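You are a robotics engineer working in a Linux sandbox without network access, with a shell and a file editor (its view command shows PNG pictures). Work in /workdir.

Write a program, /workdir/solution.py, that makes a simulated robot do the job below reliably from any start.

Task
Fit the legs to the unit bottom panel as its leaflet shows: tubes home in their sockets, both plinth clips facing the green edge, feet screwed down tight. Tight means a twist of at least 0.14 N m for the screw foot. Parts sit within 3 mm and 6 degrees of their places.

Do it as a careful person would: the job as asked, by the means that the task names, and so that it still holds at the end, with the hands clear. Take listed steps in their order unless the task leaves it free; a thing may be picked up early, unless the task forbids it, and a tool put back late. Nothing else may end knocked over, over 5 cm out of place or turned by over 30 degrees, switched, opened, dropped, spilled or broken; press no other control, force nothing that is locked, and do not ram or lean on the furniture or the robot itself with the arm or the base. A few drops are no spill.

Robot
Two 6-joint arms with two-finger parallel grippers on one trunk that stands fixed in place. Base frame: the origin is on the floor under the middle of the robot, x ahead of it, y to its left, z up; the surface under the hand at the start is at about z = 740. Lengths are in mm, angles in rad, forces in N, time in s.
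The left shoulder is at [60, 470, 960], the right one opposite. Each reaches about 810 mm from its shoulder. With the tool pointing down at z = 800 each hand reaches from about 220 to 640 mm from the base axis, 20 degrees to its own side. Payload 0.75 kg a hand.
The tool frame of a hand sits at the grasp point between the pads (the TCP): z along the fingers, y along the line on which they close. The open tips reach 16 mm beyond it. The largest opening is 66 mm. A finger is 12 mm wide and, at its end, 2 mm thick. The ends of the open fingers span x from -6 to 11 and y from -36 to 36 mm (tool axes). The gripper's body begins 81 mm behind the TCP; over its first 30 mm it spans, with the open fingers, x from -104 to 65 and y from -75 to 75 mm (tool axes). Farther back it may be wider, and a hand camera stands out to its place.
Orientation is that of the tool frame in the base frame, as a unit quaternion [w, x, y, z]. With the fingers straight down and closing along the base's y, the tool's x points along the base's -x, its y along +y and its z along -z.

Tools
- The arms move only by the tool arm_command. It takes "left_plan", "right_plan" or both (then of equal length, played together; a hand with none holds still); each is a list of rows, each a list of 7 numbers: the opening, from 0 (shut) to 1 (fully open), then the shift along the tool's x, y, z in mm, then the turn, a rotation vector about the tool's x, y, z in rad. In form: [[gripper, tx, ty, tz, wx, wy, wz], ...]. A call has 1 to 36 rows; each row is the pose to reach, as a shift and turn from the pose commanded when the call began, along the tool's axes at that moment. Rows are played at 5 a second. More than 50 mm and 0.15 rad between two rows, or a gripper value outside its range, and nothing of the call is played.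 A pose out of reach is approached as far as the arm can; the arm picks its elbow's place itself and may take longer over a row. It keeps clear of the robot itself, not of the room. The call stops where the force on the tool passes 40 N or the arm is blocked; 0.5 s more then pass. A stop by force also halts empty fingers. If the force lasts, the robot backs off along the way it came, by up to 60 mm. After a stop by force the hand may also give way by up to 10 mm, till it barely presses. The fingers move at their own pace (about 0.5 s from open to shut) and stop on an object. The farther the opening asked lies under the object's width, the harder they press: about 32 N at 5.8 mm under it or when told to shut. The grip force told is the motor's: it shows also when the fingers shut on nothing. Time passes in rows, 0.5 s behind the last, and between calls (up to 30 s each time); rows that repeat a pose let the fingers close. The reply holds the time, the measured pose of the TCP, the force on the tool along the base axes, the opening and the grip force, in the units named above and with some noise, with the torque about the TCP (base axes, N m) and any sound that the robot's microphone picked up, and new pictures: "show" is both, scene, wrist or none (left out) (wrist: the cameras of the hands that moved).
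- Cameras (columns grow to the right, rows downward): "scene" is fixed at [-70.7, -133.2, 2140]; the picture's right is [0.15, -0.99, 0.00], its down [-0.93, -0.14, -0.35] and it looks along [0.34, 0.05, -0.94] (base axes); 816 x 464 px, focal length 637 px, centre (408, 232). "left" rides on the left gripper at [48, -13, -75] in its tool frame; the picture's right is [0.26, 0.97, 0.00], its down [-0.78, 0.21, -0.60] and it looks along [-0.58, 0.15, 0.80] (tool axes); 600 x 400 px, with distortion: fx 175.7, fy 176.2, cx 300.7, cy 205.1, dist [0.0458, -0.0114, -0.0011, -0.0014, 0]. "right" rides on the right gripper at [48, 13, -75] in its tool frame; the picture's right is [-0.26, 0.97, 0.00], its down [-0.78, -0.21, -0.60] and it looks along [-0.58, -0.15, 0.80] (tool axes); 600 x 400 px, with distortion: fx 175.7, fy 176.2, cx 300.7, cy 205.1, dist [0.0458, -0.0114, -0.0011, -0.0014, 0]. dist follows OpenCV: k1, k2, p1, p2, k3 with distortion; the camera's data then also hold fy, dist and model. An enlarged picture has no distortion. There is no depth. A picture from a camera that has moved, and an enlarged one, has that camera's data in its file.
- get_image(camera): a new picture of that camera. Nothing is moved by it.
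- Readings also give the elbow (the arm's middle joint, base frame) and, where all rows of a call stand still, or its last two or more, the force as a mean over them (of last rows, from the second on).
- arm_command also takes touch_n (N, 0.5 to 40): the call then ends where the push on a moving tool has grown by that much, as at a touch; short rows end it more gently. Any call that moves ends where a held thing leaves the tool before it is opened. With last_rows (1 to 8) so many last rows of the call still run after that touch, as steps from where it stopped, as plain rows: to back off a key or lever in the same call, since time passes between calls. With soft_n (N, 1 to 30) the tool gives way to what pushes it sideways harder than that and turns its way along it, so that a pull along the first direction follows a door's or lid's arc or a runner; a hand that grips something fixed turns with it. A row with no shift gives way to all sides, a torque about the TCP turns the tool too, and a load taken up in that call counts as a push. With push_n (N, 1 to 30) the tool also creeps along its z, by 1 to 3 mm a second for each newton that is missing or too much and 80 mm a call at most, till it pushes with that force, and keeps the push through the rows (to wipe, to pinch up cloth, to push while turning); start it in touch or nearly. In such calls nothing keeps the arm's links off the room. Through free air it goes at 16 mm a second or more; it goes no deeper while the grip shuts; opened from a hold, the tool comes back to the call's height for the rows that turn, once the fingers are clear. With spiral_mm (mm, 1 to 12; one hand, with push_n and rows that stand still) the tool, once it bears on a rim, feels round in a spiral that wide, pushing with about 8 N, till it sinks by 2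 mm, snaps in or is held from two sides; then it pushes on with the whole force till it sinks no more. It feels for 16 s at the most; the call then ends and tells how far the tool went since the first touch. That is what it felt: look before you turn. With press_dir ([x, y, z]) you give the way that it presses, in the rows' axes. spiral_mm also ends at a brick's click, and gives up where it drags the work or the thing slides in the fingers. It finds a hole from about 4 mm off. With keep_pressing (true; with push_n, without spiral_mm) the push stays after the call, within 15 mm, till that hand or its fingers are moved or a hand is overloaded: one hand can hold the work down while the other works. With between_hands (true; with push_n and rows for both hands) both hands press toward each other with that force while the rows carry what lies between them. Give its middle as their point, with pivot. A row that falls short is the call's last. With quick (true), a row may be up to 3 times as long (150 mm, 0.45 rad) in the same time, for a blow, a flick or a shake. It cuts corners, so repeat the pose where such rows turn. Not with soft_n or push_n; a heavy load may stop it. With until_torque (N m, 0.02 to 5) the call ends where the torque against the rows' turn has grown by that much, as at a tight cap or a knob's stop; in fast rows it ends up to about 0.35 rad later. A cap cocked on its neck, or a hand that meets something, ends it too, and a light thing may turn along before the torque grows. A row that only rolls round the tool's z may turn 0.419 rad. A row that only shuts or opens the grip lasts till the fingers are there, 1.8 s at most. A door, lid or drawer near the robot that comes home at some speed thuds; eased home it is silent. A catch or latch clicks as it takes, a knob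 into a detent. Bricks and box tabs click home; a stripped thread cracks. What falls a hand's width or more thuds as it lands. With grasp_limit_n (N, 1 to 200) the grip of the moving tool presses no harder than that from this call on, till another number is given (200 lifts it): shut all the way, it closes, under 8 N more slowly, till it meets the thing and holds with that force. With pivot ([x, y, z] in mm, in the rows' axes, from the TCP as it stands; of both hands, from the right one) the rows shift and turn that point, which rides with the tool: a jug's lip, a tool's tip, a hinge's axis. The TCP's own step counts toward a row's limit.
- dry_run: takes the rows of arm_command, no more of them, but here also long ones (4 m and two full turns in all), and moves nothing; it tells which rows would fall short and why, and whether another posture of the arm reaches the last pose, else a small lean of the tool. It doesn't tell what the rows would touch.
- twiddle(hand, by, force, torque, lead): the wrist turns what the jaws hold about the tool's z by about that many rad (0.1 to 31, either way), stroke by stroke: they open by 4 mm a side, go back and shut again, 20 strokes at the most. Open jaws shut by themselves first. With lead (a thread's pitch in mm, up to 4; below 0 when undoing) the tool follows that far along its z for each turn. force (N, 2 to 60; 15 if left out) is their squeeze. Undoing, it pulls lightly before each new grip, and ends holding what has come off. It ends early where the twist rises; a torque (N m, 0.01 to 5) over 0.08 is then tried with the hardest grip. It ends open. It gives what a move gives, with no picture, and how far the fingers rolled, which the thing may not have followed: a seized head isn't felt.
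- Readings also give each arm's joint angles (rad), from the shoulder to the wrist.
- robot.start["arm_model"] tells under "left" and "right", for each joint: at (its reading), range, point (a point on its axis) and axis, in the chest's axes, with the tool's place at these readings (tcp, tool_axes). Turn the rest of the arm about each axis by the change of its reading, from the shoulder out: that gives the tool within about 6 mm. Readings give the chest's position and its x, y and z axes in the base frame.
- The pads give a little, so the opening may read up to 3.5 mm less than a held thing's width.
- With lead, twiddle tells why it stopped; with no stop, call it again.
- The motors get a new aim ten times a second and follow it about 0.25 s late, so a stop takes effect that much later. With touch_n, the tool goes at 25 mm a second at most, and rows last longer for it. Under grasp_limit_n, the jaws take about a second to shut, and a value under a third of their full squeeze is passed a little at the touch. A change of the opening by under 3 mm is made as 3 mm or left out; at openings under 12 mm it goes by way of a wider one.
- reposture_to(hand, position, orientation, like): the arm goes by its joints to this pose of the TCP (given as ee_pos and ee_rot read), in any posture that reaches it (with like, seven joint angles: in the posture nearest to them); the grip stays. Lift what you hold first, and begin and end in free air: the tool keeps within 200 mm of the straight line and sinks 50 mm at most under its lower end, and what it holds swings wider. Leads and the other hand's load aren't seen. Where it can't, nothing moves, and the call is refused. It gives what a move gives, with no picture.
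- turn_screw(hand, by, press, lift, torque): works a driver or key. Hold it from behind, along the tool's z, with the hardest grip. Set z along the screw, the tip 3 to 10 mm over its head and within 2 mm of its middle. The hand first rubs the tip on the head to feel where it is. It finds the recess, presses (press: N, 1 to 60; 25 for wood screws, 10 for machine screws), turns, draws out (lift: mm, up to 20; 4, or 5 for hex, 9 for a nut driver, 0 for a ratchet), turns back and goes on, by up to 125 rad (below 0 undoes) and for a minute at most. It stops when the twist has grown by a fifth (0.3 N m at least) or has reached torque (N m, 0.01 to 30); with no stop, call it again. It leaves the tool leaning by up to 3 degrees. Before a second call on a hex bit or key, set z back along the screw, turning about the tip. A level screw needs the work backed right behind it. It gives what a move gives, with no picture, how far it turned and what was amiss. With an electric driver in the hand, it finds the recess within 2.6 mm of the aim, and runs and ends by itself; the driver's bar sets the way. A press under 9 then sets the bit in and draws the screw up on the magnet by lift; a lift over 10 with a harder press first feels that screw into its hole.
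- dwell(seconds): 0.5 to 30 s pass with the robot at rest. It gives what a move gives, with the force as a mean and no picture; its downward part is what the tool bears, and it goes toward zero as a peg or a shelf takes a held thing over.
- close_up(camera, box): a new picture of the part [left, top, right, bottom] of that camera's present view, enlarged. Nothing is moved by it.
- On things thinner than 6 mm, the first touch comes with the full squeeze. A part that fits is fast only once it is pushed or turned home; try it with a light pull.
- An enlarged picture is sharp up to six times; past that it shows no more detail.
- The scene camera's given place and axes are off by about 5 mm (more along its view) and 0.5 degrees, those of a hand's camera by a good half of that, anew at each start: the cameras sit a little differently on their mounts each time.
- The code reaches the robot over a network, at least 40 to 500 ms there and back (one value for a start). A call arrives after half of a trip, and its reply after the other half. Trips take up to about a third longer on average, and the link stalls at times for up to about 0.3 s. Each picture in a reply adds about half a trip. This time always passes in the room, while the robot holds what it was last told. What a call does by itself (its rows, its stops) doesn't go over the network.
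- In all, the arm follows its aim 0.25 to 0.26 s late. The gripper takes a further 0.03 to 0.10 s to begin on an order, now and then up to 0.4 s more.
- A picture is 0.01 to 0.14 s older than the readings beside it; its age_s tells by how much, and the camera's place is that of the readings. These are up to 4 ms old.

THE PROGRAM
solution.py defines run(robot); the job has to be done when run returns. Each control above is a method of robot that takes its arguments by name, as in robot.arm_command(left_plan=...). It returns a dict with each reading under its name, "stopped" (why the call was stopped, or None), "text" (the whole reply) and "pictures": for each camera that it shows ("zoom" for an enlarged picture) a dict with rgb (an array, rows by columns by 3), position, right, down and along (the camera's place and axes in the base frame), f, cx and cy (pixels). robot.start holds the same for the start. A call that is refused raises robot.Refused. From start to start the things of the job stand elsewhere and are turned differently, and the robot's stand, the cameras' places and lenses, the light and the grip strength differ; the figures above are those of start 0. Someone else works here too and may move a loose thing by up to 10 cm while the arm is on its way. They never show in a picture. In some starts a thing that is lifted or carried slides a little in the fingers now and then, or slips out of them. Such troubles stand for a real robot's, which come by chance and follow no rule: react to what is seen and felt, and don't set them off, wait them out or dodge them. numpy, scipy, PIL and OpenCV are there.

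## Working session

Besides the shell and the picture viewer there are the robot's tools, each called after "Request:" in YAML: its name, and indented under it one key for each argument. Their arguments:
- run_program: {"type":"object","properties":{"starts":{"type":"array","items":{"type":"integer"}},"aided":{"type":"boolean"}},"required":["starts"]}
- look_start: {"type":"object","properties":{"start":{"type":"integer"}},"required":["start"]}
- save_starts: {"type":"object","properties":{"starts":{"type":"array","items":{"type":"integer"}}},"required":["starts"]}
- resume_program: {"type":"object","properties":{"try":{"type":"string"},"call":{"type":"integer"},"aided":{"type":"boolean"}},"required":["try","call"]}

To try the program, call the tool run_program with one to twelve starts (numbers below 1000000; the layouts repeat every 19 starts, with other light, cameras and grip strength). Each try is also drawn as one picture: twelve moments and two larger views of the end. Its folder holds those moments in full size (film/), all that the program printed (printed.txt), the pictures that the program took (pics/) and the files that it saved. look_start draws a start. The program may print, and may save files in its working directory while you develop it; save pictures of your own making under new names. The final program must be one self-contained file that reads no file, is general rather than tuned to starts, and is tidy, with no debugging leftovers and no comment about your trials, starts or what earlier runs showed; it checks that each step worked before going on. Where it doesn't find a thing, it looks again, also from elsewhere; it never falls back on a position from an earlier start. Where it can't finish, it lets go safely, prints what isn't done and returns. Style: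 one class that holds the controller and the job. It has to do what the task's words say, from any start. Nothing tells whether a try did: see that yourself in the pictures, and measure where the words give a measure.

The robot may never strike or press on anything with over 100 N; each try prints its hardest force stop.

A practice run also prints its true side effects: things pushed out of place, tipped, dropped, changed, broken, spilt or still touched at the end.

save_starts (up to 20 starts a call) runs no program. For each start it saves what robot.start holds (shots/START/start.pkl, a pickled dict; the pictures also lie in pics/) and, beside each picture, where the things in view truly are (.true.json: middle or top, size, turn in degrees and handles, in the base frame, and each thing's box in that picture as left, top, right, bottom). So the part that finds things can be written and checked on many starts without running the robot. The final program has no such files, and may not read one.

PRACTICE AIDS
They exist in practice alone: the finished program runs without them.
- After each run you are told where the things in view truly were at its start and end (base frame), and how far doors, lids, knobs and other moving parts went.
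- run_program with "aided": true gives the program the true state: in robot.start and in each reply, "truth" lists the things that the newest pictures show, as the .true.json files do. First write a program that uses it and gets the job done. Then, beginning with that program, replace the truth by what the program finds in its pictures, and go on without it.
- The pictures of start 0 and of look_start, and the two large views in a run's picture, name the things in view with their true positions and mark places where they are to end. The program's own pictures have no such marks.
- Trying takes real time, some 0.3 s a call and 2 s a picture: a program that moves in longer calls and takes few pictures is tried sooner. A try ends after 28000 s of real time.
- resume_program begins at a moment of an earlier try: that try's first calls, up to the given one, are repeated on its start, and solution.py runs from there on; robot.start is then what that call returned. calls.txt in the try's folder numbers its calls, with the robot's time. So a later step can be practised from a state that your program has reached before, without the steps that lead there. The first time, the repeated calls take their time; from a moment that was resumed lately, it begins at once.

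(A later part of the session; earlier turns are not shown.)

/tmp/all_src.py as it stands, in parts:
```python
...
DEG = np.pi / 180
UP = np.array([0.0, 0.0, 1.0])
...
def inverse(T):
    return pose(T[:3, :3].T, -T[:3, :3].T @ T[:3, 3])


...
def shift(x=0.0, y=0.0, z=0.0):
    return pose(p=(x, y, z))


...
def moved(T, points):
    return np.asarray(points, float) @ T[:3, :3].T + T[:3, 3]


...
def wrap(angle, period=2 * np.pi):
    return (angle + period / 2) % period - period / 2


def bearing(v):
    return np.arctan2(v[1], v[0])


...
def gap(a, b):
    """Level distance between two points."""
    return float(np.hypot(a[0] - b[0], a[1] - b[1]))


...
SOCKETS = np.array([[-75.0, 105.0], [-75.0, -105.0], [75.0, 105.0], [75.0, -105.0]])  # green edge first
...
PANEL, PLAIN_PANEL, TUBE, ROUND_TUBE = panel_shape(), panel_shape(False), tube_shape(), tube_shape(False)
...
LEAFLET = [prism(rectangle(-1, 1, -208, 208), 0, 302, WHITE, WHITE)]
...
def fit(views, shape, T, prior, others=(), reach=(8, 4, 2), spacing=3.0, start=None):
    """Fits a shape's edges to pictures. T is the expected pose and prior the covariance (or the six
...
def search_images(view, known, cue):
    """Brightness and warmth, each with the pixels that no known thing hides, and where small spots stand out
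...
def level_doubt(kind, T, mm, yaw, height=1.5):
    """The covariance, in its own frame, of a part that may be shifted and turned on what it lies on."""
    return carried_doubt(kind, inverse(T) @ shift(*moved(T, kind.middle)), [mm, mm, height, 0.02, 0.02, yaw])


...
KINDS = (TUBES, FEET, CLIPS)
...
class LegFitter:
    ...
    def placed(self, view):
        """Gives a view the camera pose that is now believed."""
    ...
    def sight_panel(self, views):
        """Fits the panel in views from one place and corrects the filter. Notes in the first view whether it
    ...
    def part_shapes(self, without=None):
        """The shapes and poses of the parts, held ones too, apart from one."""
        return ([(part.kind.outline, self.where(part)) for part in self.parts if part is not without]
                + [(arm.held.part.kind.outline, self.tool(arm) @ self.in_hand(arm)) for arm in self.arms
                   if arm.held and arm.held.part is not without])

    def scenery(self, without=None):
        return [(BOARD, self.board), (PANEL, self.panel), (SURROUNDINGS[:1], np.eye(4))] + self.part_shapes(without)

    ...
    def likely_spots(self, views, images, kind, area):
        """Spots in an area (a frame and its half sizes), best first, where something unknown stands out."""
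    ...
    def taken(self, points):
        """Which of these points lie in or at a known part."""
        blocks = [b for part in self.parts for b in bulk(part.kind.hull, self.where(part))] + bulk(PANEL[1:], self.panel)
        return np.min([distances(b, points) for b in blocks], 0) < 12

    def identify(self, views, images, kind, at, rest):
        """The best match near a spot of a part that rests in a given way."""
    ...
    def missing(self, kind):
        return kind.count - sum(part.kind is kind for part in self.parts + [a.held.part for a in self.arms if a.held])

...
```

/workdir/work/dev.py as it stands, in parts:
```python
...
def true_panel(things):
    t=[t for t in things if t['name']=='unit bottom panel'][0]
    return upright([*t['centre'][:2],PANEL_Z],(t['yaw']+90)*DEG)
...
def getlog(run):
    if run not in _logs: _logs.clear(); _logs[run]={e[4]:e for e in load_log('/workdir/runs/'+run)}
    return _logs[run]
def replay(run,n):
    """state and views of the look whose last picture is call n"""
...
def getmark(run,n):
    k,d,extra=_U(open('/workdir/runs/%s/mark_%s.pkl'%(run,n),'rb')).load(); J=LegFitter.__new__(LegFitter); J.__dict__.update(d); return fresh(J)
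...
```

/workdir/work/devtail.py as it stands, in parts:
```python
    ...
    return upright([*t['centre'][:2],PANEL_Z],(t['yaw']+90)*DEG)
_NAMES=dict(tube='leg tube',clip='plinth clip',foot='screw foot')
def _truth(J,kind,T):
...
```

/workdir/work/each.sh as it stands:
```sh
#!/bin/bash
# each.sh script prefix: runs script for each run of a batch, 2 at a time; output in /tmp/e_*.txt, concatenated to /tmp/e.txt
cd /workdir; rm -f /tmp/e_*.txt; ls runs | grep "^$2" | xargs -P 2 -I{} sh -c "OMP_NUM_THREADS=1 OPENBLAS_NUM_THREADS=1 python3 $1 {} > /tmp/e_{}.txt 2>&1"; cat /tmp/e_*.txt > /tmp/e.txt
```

View /workdir/work/a.png

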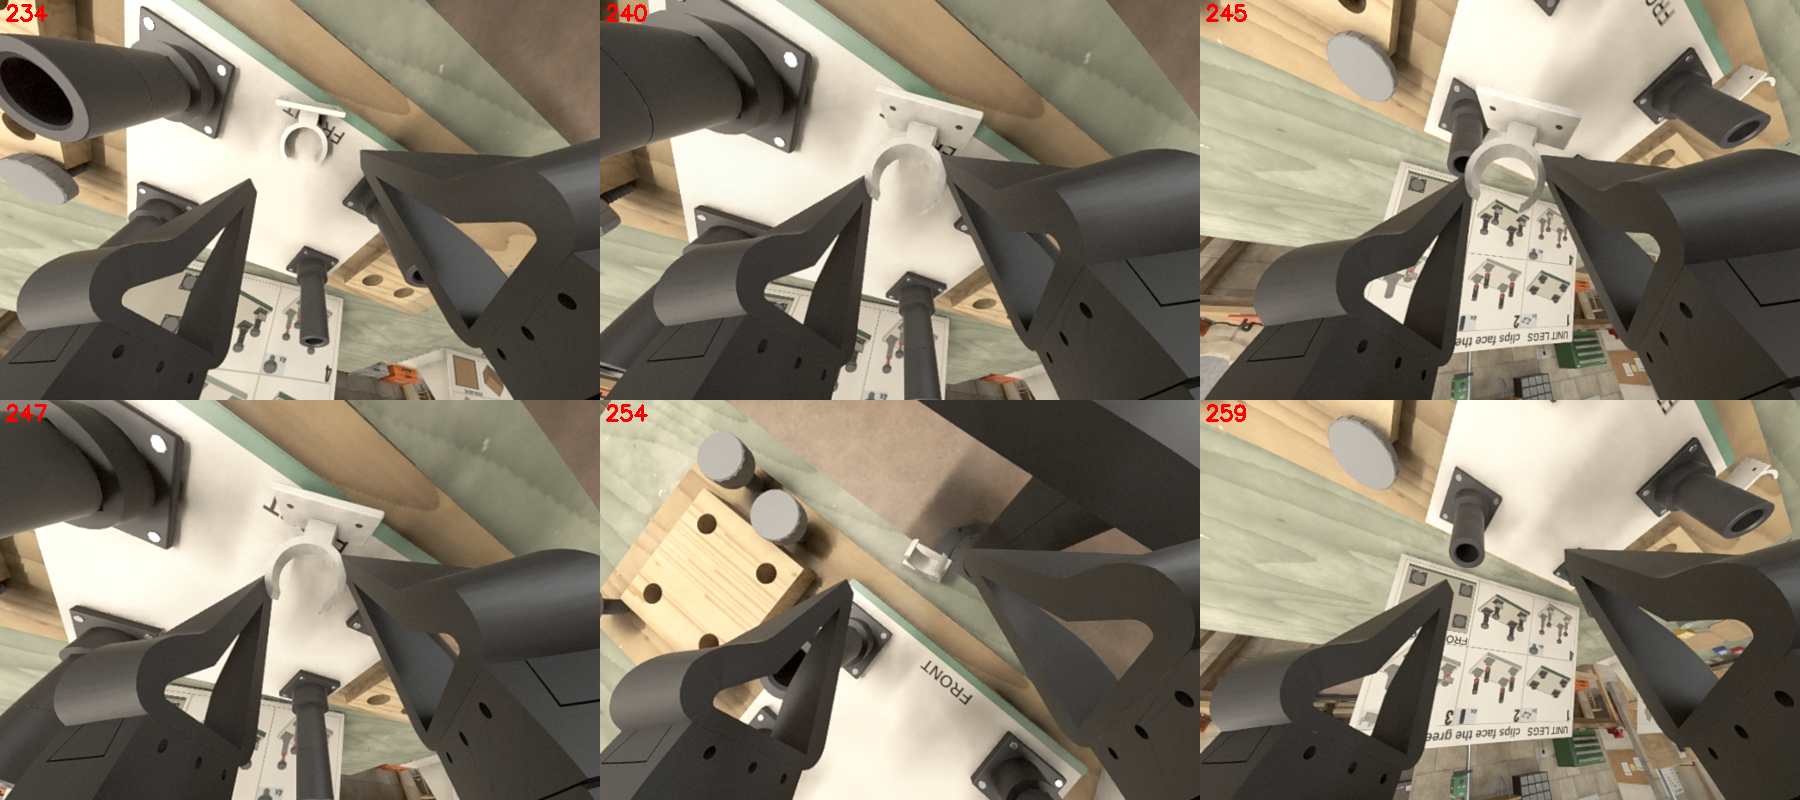

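```bash
cd /workdir && for k in tube foot clip; do echo $k $(grep -h "^found $k" runs/022*/log.txt | awk '{print $3}' | sort | tr '\n' ' '); done; grep "  found" runs/022*/log.txt | cut -c10-100; cat work/h2.py; cat work/g5.py | head -30; ls runs | tr '\n' ' '
```

```text
tube 0.52 0.52 0.52 0.54 0.55 0.55 0.57 0.58 0.58 0.59 0.59 0.61 0.61 0.61 0.62 0.62 0.63 0.63 0.64 0.64 0.64 0.65 0.65 0.65 0.65 0.66 0.67 0.69 0.69 0.69 0.70 0.70 0.70 0.70 0.71 0.71 0.71 0.71 0.71 0.73 0.73 0.74 0.74 0.75 0.75 0.76 0.76 0.77
foot 0.35 0.36 0.37 0.38 0.38 0.39 0.40 0.40 0.41 0.41 0.41 0.41 0.41 0.42 0.42 0.43 0.43 0.43 0.43 0.43 0.43 0.44 0.45 0.45 0.45 0.47 0.47 0.49 0.49 0.50 0.50 0.50 0.50 0.50 0.51 0.52 0.52 0.52 0.53 0.54 0.54 0.54 0.54 0.55 0.56 0.57 0.58 0.58
clip 0.40 0.44 0.46 0.52 0.54 0.54 0.55 0.55 0.56 0.56 0.56 0.57 0.57 0.57 0.57 0.59 0.59 0.61 0.64 0.64 0.68 0.68 0.69 0.72
start10/log.txt:  found clip 0.43 [388.9 362.3 764.7] up 1.0
start11/log.txt:  found clip 0.37 [ 605.6 -163.2  794.6] up 0.0
start12/log.txt:  found foot 0.31 [ 357.9 -213.9  789.3] up -1.0
start15/log.txt:  found clip 0.68 [390.  423.3 764.8] up 1.0
start2/log.txt:  found foot 0.38 [ 538.5 -232.6  769.8] up -1.0
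start5/log.txt:  found foot 0.53 [ 457.7 -155.7  770. ] up -1.0
start6/log.txt:  found clip 0.55 [417.5 267.  765.6] up 1.0
exec(open('/workdir/work/dev.py').read())
for run in sys.argv[1:]:
    lg=load_log('/workdir/runs/'+run); J=LegFitter(Record(start=lg[0][2])); views=[]
    V=[J.view_of(lg[0][2]['pictures'][a.name],a) for a in J.arms]+[J.view_of(lg[0][2]['pictures']['scene'])]
    for e in lg[1:21]:
        if 'left_ee_pos' in e[2]: J.note(e[2])
        elif e[0]=='get_image':
            c=e[1]['camera']; (V if c=='scene' else views).append(J.view_of(e[2]['pictures'][c],None if c=='scene' else J.arms[c=='right']))
    J.panel=max((guess_panel(v) for v in V),key=lambda g:g[1])[0]; J.doubt_panel(20,.1); out=[]
    for z in views[:8]:
        H=J.panel_influence(z); spread=H@J.doubt@H.T+np.diag([0.1]*3+[3e-4]*3)**2
        b=locate([z],PANEL,J.panel,spread,[],2.7); out.append('%.2f/%3d'%(b.share,b.seen))
    print(run[-7:],*out,flush=True)
exec(open('/workdir/work/dev.py').read())
import re
def cases(runs):
    out=[]
    for run in runs:
        lines=open('/workdir/runs/%s/log.txt'%run).read().split('\n')
        for i,l in enumerate(lines):
            m=re.match(r' *put #(\d+)',l); m2=m and re.match(r' *#(\d+) panel',lines[i+1])
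            if m2:
                a=replay(run,int(m.group(1))); b=replay(run,int(m2.group(1)))
                if a[1].held is None: continue
                for J,arm,v in (a,b): J.sight_panel(v)
                out.append((run,int(m.group(1)),a,b,a[1].held.from_camera.copy()))
    return out
def bench(C,verbose=False):
    rows=[]
    for run,n,(J,arm,v),(J2,arm2,v2),G0 in C:
        h=arm.held; k=h.part.kind; h.from_camera=G0.copy(); h.shape=k.outline; sh=[]
        try:
            J.measure_hold(arm,v)
            if k is TUBES: J.measure_hexagon(arm,v)
            h2=arm2.held; h2.from_camera=h.from_camera.copy(); h2.shape=h.shape; J2.measure_hold(arm2,v2)
        except Trouble as t: print(run,n,t); continue
        d=twist_of(inverse(h.from_camera)@h2.from_camera)*[1,1,1,57,57,57]
        s=[fit(w,h.shape,w[0].T@x.from_camera,[1e-3]*3+[1e-5]*3,K.scenery(x.part),(3,),1.5).share for w,x,K in ((v,h,J),(v2,h,J2),(v2,h2,J2))]
        ye=0
        if k is TUBES and h.hold.lean>.1:
            T=J.tool(arm)@J.in_hand(arm); t=min([t for t in J.truth if t['name']=='leg tube'],key=lambda t:gap(t['centre'],T[:3,3])); ye=wrap(bearing(T[:3,0])/DEG-t['yaw']-90,60)
        rows.append([np.hypot(*d[:2]),abs(d[2]),np.hypot(*d[3:5]),abs(ye),*s])
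        if verbose: print(run[4:],n,k.name,'lean %d'%(h.hold.lean/DEG),d.round(1),'hex %.1f'%ye,np.round(s,2))
002_start1 003_start0 003_start2 004_start0 004_start2 004_start6 005_start2 006_start0 007_start14 008_start14 009_start14 010_start14 011_start14 012_start14 013_start14 014_start19 014_start20 014_start21 014_start22 014_start23 014_start24 014_start25 014_start26 014_start27 014_start28 014_start29 014_start30 015_start0 015_start10 015_start14 015_start3 016_start0 016_start13 016_start14 016_start2 017_start13 018_start1 018_start7 019_start7 020_start1 021_start7 022_start10 022_start11 022_start12 022_start15 022_start16 022_start2 022_start3 022_start4 022_start5 022_start6 022_start8 022_start9 
```

```bash
cd /workdir && cat > work/h4.py <<'E'
# identification benchmark: every likely spot x rest, with truth label
exec(open('/workdir/work/dev.py').read())
NAMES=dict(tube='leg tube',clip='plinth clip',foot='screw foot')
def cases(run):
    lg=getlog(run); ns=[n for n,e in lg.items() if e[0]=='get_image' and e[1]['camera']!='scene']
    marks=sorted(int(f.split('_')[-1][:-4]) for f in glob.glob('/workdir/runs/%s/mark_[0-9]*.pkl'%run))
    yield marks[0],[n for n in ns if n<=marks[0]],True
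    for a,b in EXTRA.get(run,[]): yield b,[n for n in ns if a<=n<=b],False
EXTRA={'022_start2':[(426,441)],'022_start5':[(180,196)],'022_start6':[(185,206)],'022_start15':[(135,156)],'022_start11':[(254,270)],'022_start12':[(515,553)]}
run=sys.argv[1]
for m,ns,first in cases(run):
    if first:
        J=getmark(run,m); J.parts=[]; views=[]
        for n in ns:
            K,arm,v=replay(run,n); v[0].arm=J.arms[arm.name=='right']; views.append(J.placed(v[0]))
    else:
        J=replay(run,ns[-1])[0]; views=[]; J.parts=[p for p in J.parts if p.socket is not None]
        for n in ns:
            K,arm,v=replay(run,n); K.sight_panel(v); views.append(v[0])
    J.phantoms=[]; lg=getlog(run); truth=[t for n in ns for t in lg[n][2].get('truth') or []]
    D=J.panel[:3,3]-true_panel(truth[::-1])[:3,3]
    for kind in KINDS:
        if not J.missing(kind): continue
        known=[(PANEL[1:],J.panel),(LEAFLET,J.leaflet)]+J.part_shapes(); images=[search_images(v,known,kind.cue) for v in views]
        for k,at in enumerate(J.likely_spots(views,images,kind,(J.board@shift(70),(240,480)) if first else (shift(470),(290,620)))[:9]):
            if J.taken(at+15*UP): continue
            for r,rest in enumerate(kind.rests):
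                t0=time.process_time(); mt=J.identify(views,images,kind,at,rest); t1=time.process_time()
                if mt.score+rest.rarity<.25: continue
                f=fit(mt.views,kind.outline,mt.T,level_doubt(kind,mt.T,4.0,0.15),J.scenery(),(4,2))
                c=moved(f.T,kind.middle)-D; t=min([t for t in truth if t['name']==NAMES[kind.name]] or [dict(centre=[0,0,0],tilt=0)],key=lambda t:gap(t['centre'],c))
                lab='false' if gap(t['centre'],c)>30 else 'true' if gap(t['centre'],c)<9 and abs(np.arccos(np.clip(f.T[2,2],-1,1))/DEG-t['tilt'])<20 else 'wrong'
                print(run[4:],m,kind.name,k,r,lab,'%.2f %.2f %.2f %d %.2f %.2f'%(mt.score+rest.rarity,f.share,f.presence,f.seen,t1-t0,time.process_time()-t1),np.round(c[:2]).astype(int).tolist(),t['tilt'],flush=True)
E
time work/each.sh work/h4.py 022; cp /tmp/e.txt /tmp/h4.txt; grep -c . /tmp/h4.txt; grep -i error /tmp/h4.txt | head
```

```text
636
real	3m28.635s
user	6m43.412s
sys	0m3.250s
```

```bash
cd /workdir && cat > work/h4p.py <<'E'
import numpy as np, collections
R=[l.split() for l in open('/tmp/h4.txt') if l.startswith('start')]
for k in ('tube','foot','clip'):
    for lab in ('true','wrong','false'):
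        A=np.array([[float(x) for x in r[6:12]] for r in R if r[2]==k and r[5]==lab])
        if len(A): print(k,lab,len(A),*['%s %s'%(n,np.percentile(A[:,i],[0,10,50,90,100]).round(2)) for i,n in enumerate(('score','share'))],'sum',np.percentile(A[:,0]+A[:,1],[0,10,50,90,100]).round(2),'t',A[:,4:].mean(0).round(2))
E
python3 work/h4p.py; awk '($6!="true" && $7+$8>0.98) || ($6=="true" && $7+$8<1.02)' /tmp/h4.txt | cut -d' ' -f1-10,13- | head -50
```

```text
tube true 53 score [0.3  0.52 0.65 0.74 0.76] share [0.62 0.76 0.95 0.99 1.  ] sum [0.92 1.35 1.58 1.7  1.74] t [0.05 0.03]
tube wrong 31 score [0.25 0.32 0.41 0.45 0.51] share [0.22 0.33 0.37 0.46 0.55] sum [0.52 0.65 0.78 0.91 1.03] t [0.18 0.03]
tube false 76 score [0.25 0.27 0.31 0.44 0.53] share [0.18 0.21 0.3  0.46 0.57] sum [0.44 0.49 0.62 0.89 1.1 ] t [0.19 0.03]
foot true 67 score [0.33 0.39 0.47 0.57 0.67] share [0.62 0.73 0.86 0.95 0.98] sum [1.11 1.16 1.29 1.48 1.53] t [0.03 0.03]
foot wrong 148 score [0.26 0.29 0.35 0.45 0.51] share [0.21 0.28 0.41 0.65 0.78] sum [0.51 0.6  0.73 1.06 1.27] t [0.3  0.03]
foot false 108 score [0.25 0.26 0.29 0.38 0.42] share [0.15 0.23 0.36 0.45 0.68] sum [0.41 0.52 0.66 0.82 1.01] t [0.24 0.03]
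clip true 69 score [0.33 0.46 0.56 0.68 0.72] share [0.58 0.8  0.9  0.94 0.97] sum [0.95 1.27 1.46 1.57 1.66] t [0.41 0.04]
clip wrong 75 score [0.25 0.28 0.47 0.53 0.57] share [0.32 0.5  0.67 0.76 0.81] sum [0.57 0.79 1.14 1.25 1.31] t [0.45 0.04]
clip false 9 score [0.25 0.27 0.29 0.33 0.35] share [0.42 0.42 0.44 0.52 0.54] sum [0.7  0.71 0.74 0.82 0.82] t [0.77 0.07]
start10 20 tube 7 1 false 0.46 0.56 0.61 231 [562, 308] 0
start10 20 foot 3 3 wrong 0.40 0.61 0.68 362 [618, -360] 0
start10 20 foot 7 3 wrong 0.40 0.63 0.70 345 [618, -362] 0
start10 20 clip 0 2 wrong 0.52 0.72 0.74 443 [602, 317] 0
start10 20 clip 1 2 wrong 0.51 0.70 0.71 475 [602, 317] 0
start10 20 clip 2 2 wrong 0.53 0.66 0.70 476 [601, 317] 0
start10 20 clip 3 2 wrong 0.35 0.68 0.72 200 [385, 365] 0
start10 20 clip 6 2 wrong 0.48 0.67 0.68 478 [603, 316] 0
start11 20 tube 6 1 wrong 0.48 0.55 0.57 130 [434, 394] 0
start11 20 foot 0 3 wrong 0.51 0.69 0.70 338 [584, -240] 5
start11 20 foot 2 3 wrong 0.45 0.60 0.68 221 [601, -420] 0
start11 20 foot 7 3 wrong 0.50 0.70 0.70 336 [584, -240] 5
start11 20 clip 0 2 wrong 0.50 0.67 0.71 443 [366, 289] 0
start11 20 clip 1 2 wrong 0.49 0.76 0.78 574 [377, 175] 0
start11 20 clip 2 2 wrong 0.44 0.75 0.77 577 [377, 175] 0
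start11 20 clip 3 2 wrong 0.49 0.64 0.67 326 [366, 289] 0
start11 20 clip 6 2 wrong 0.48 0.65 0.69 337 [366, 289] 0
start11 20 clip 8 2 wrong 0.51 0.74 0.75 426 [377, 175] 0
start11 270 foot 0 1 wrong 0.38 0.62 0.63 583 [573, -247] 5
start11 270 foot 3 3 wrong 0.43 0.58 0.60 276 [600, -419] 0
start11 270 clip 6 0 true 0.33 0.65 0.68 153 [375, 178] 0
start12 20 foot 0 1 wrong 0.38 0.67 0.67 412 [433, -279] 0
start12 20 foot 0 3 wrong 0.51 0.52 0.54 374 [437, -276] 0
start12 20 foot 1 1 wrong 0.41 0.65 0.65 224 [346, -411] 3
start12 20 foot 1 3 wrong 0.45 0.65 0.68 250 [351, -403] 3
start12 20 foot 2 1 wrong 0.38 0.69 0.69 479 [333, -279] 0
start12 20 foot 2 3 wrong 0.43 0.58 0.63 410 [328, -276] 0
start12 20 clip 0 2 wrong 0.41 0.73 0.76 396 [452, 350] 0
start12 20 clip 2 2 wrong 0.43 0.72 0.75 396 [452, 349] 0
start12 20 clip 5 2 wrong 0.40 0.72 0.75 394 [452, 350] 0
start15 20 foot 1 3 wrong 0.50 0.77 0.80 355 [576, -91] 0
start15 20 clip 0 2 wrong 0.36 0.65 0.67 253 [369, 493] 0
start15 20 clip 1 2 wrong 0.45 0.59 0.62 503 [349, 357] 0
start15 20 clip 8 2 wrong 0.44 0.59 0.62 503 [349, 357] 0
start15 156 clip 0 2 wrong 0.55 0.68 0.68 562 [394, 432] 0
start15 156 clip 1 2 wrong 0.42 0.61 0.63 433 [349, 355] 0
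start15 156 clip 2 2 wrong 0.56 0.68 0.68 562 [394, 432] 0
start15 156 clip 4 2 wrong 0.57 0.68 0.68 562 [394, 432] 0
start15 156 clip 7 2 wrong 0.43 0.61 0.63 433 [349, 355] 0
start16 20 foot 1 3 wrong 0.42 0.57 0.67 417 [612, -230] 0
start16 20 foot 2 1 wrong 0.42 0.75 0.75 328 [422, -140] 0
start16 20 clip 0 2 wrong 0.54 0.76 0.78 357 [545, 476] 0
start16 20 clip 1 2 wrong 0.57 0.64 0.66 514 [377, 304] 0
start16 20 clip 2 2 wrong 0.53 0.76 0.78 357 [545, 476] 0
start16 20 clip 3 2 wrong 0.54 0.64 0.66 514 [377, 304] 0
start2 20 tube 2 1 false 0.52 0.47 0.50 152 [363, 550] 0
start2 20 foot 0 3 wrong 0.48 0.67 0.69 318 [521, -175] 0
start2 20 foot 6 3 wrong 0.47 0.65 0.67 323 [521, -175] 0
start2 20 clip 0 2 wrong 0.48 0.70 0.74 489 [516, 535] 0
start2 20 clip 1 2 wrong 0.44 0.70 0.73 404 [323, 449] 0
```

```bash
cd /workdir && cat > work/h4q.py <<'E'
import numpy as np, collections, re
R=[]
for l in open('/tmp/h4.txt'):
    r=l.split(); xy=eval(l[l.index('['):l.index(']')+1]); R.append((r[0],r[1],r[2],int(r[4]),r[5],(float(r[6])+float(r[7]))/2,np.array(xy),int(r[9]),r[-1]))
seen=[]; M=collections.defaultdict(list)
for t in sorted([r for r in R if r[4]=='true'],key=lambda r:-r[5]):
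    if any(s[:3]==t[:3] and np.linalg.norm(s[6]-t[6])<20 for s in seen): continue
    seen.append(t); w=[r for r in R if r[:3]==t[:3] and r[4]=='wrong' and r[3]!=t[3] and np.linalg.norm(r[6]-t[6])<45]
    b=max(w,key=lambda r:r[5]) if w else None
    M[t[2],t[3]].append('%.2f'%t[5]+('(%d:%+.2f)'%(b[3],t[5]-b[5]) if b and t[5]-b[5]<.13 else ''))
for k in M: print(k,len(M[k]),*M[k][-14:])
for r in R:
    if r[4]=='wrong' and r[5]>.48 and not any(s[:3]==r[:3] and np.linalg.norm(s[6]-r[6])<45 for s in seen): print('lonely',r)
print(sorted(['%.2f %s%d'%(r[5],r[2],r[3]) for r in R if r[4]=='false'])[-8:])
E
python3 work/h4q.py
```

```text
('tube', 0) 42 0.79 0.78 0.78 0.78 0.78 0.77 0.77 0.76 0.75 0.74 0.72 0.71 0.71 0.70
('clip', 0) 28 0.74(2:+0.10) 0.73 0.73 0.73(2:+0.11) 0.72(2:+0.09) 0.72(2:+0.11) 0.70 0.70 0.69 0.69(2:+0.11) 0.67 0.64(2:+0.02) 0.63 0.49
('foot', 1) 1 0.77
('foot', 0) 54 0.60 0.60(3:+0.07) 0.60(3:+0.09) 0.60 0.60(3:+0.07) 0.59 0.59 0.58 0.58 0.57(3:+0.06) 0.56(3:+0.09) 0.56(3:+0.08) 0.55 0.55(3:+0.09)
('tube', 1) 3 0.74 0.73 0.62
('foot', 3) 1 0.72
['0.46 tube1', '0.47 tube1', '0.49 tube1', '0.51 foot3', '0.51 tube1', '0.51 tube1', '0.53 tube1', '0.55 tube1']
```

```bash
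cd /workdir && cat > work/h5.py <<'E'
# truth of clips/tubes/feet relative to panel over time
exec(open('/workdir/work/dev.py').read())
run=sys.argv[1]; lg=getlog(run); S={0:[],1:[]}; last={}
for n,e in lg.items():
    th=e[2].get('truth')
    if not th or not any(t['name']=='unit bottom panel' for t in th): continue
    P=true_panel(th)
    for t in th:
        p=moved(inverse(P),t['centre']); s=int(np.argmin([gap(p,s) for s in SOCKETS]))
        if t['name']=='plinth clip' and gap(p,SOCKETS[s])<16 and p[2]<50 and s<2:
            y=wrap(t['yaw']+90-bearing(P[:3,0])/DEG,360)
            if not S[s] or abs(S[s][-1][1]-y)>1.5: S[s].append((n,round(y)))
            last[s]=round(y)
print(run,S,last)
E
work/each.sh work/h5.py 022; cat /tmp/e.txt
```

```text
022_start10 {0: [(205, 0), (344, 2)], 1: [(182, 0), (518, 2)]} {1: 1, 0: 3}
022_start11 {0: [], 1: [(309, 0)]} {1: 0}
022_start12 {0: [(207, 0)], 1: [(183, 0), (185, 2)]} {1: 3, 0: 0}
022_start15 {0: [(194, 0)], 1: [(174, -2)]} {1: -2, 0: 0}
022_start16 {0: [(167, 1)], 1: [(146, 0)]} {1: 0, 0: 1}
022_start2 {0: [(151, 1)], 1: [(129, 1)]} {1: 0, 0: 2}
022_start3 {0: [(190, 1), (300, -2), (313, 0)], 1: [(165, 0), (166, -2)]} {1: -1, 0: 0}
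022_start4 {0: [(224, -1), (463, -3)], 1: [(250, -1)]} {0: -3, 1: -1}
022_start5 {0: [(167, 0), (290, -2)], 1: [(147, -1)]} {1: -1, 0: -1}
022_start6 {0: [(239, 0)], 1: [(172, 0), (588, 2)]} {1: 2, 0: 0}
022_start8 {0: [(188, -1), (277, 2)], 1: [(165, -1), (478, 1)]} {1: 2, 0: 3}
022_start9 {0: [(210, 1), (211, 3)], 1: [(186, 0), (568, 3)]} {1: 2, 0: 3}
```

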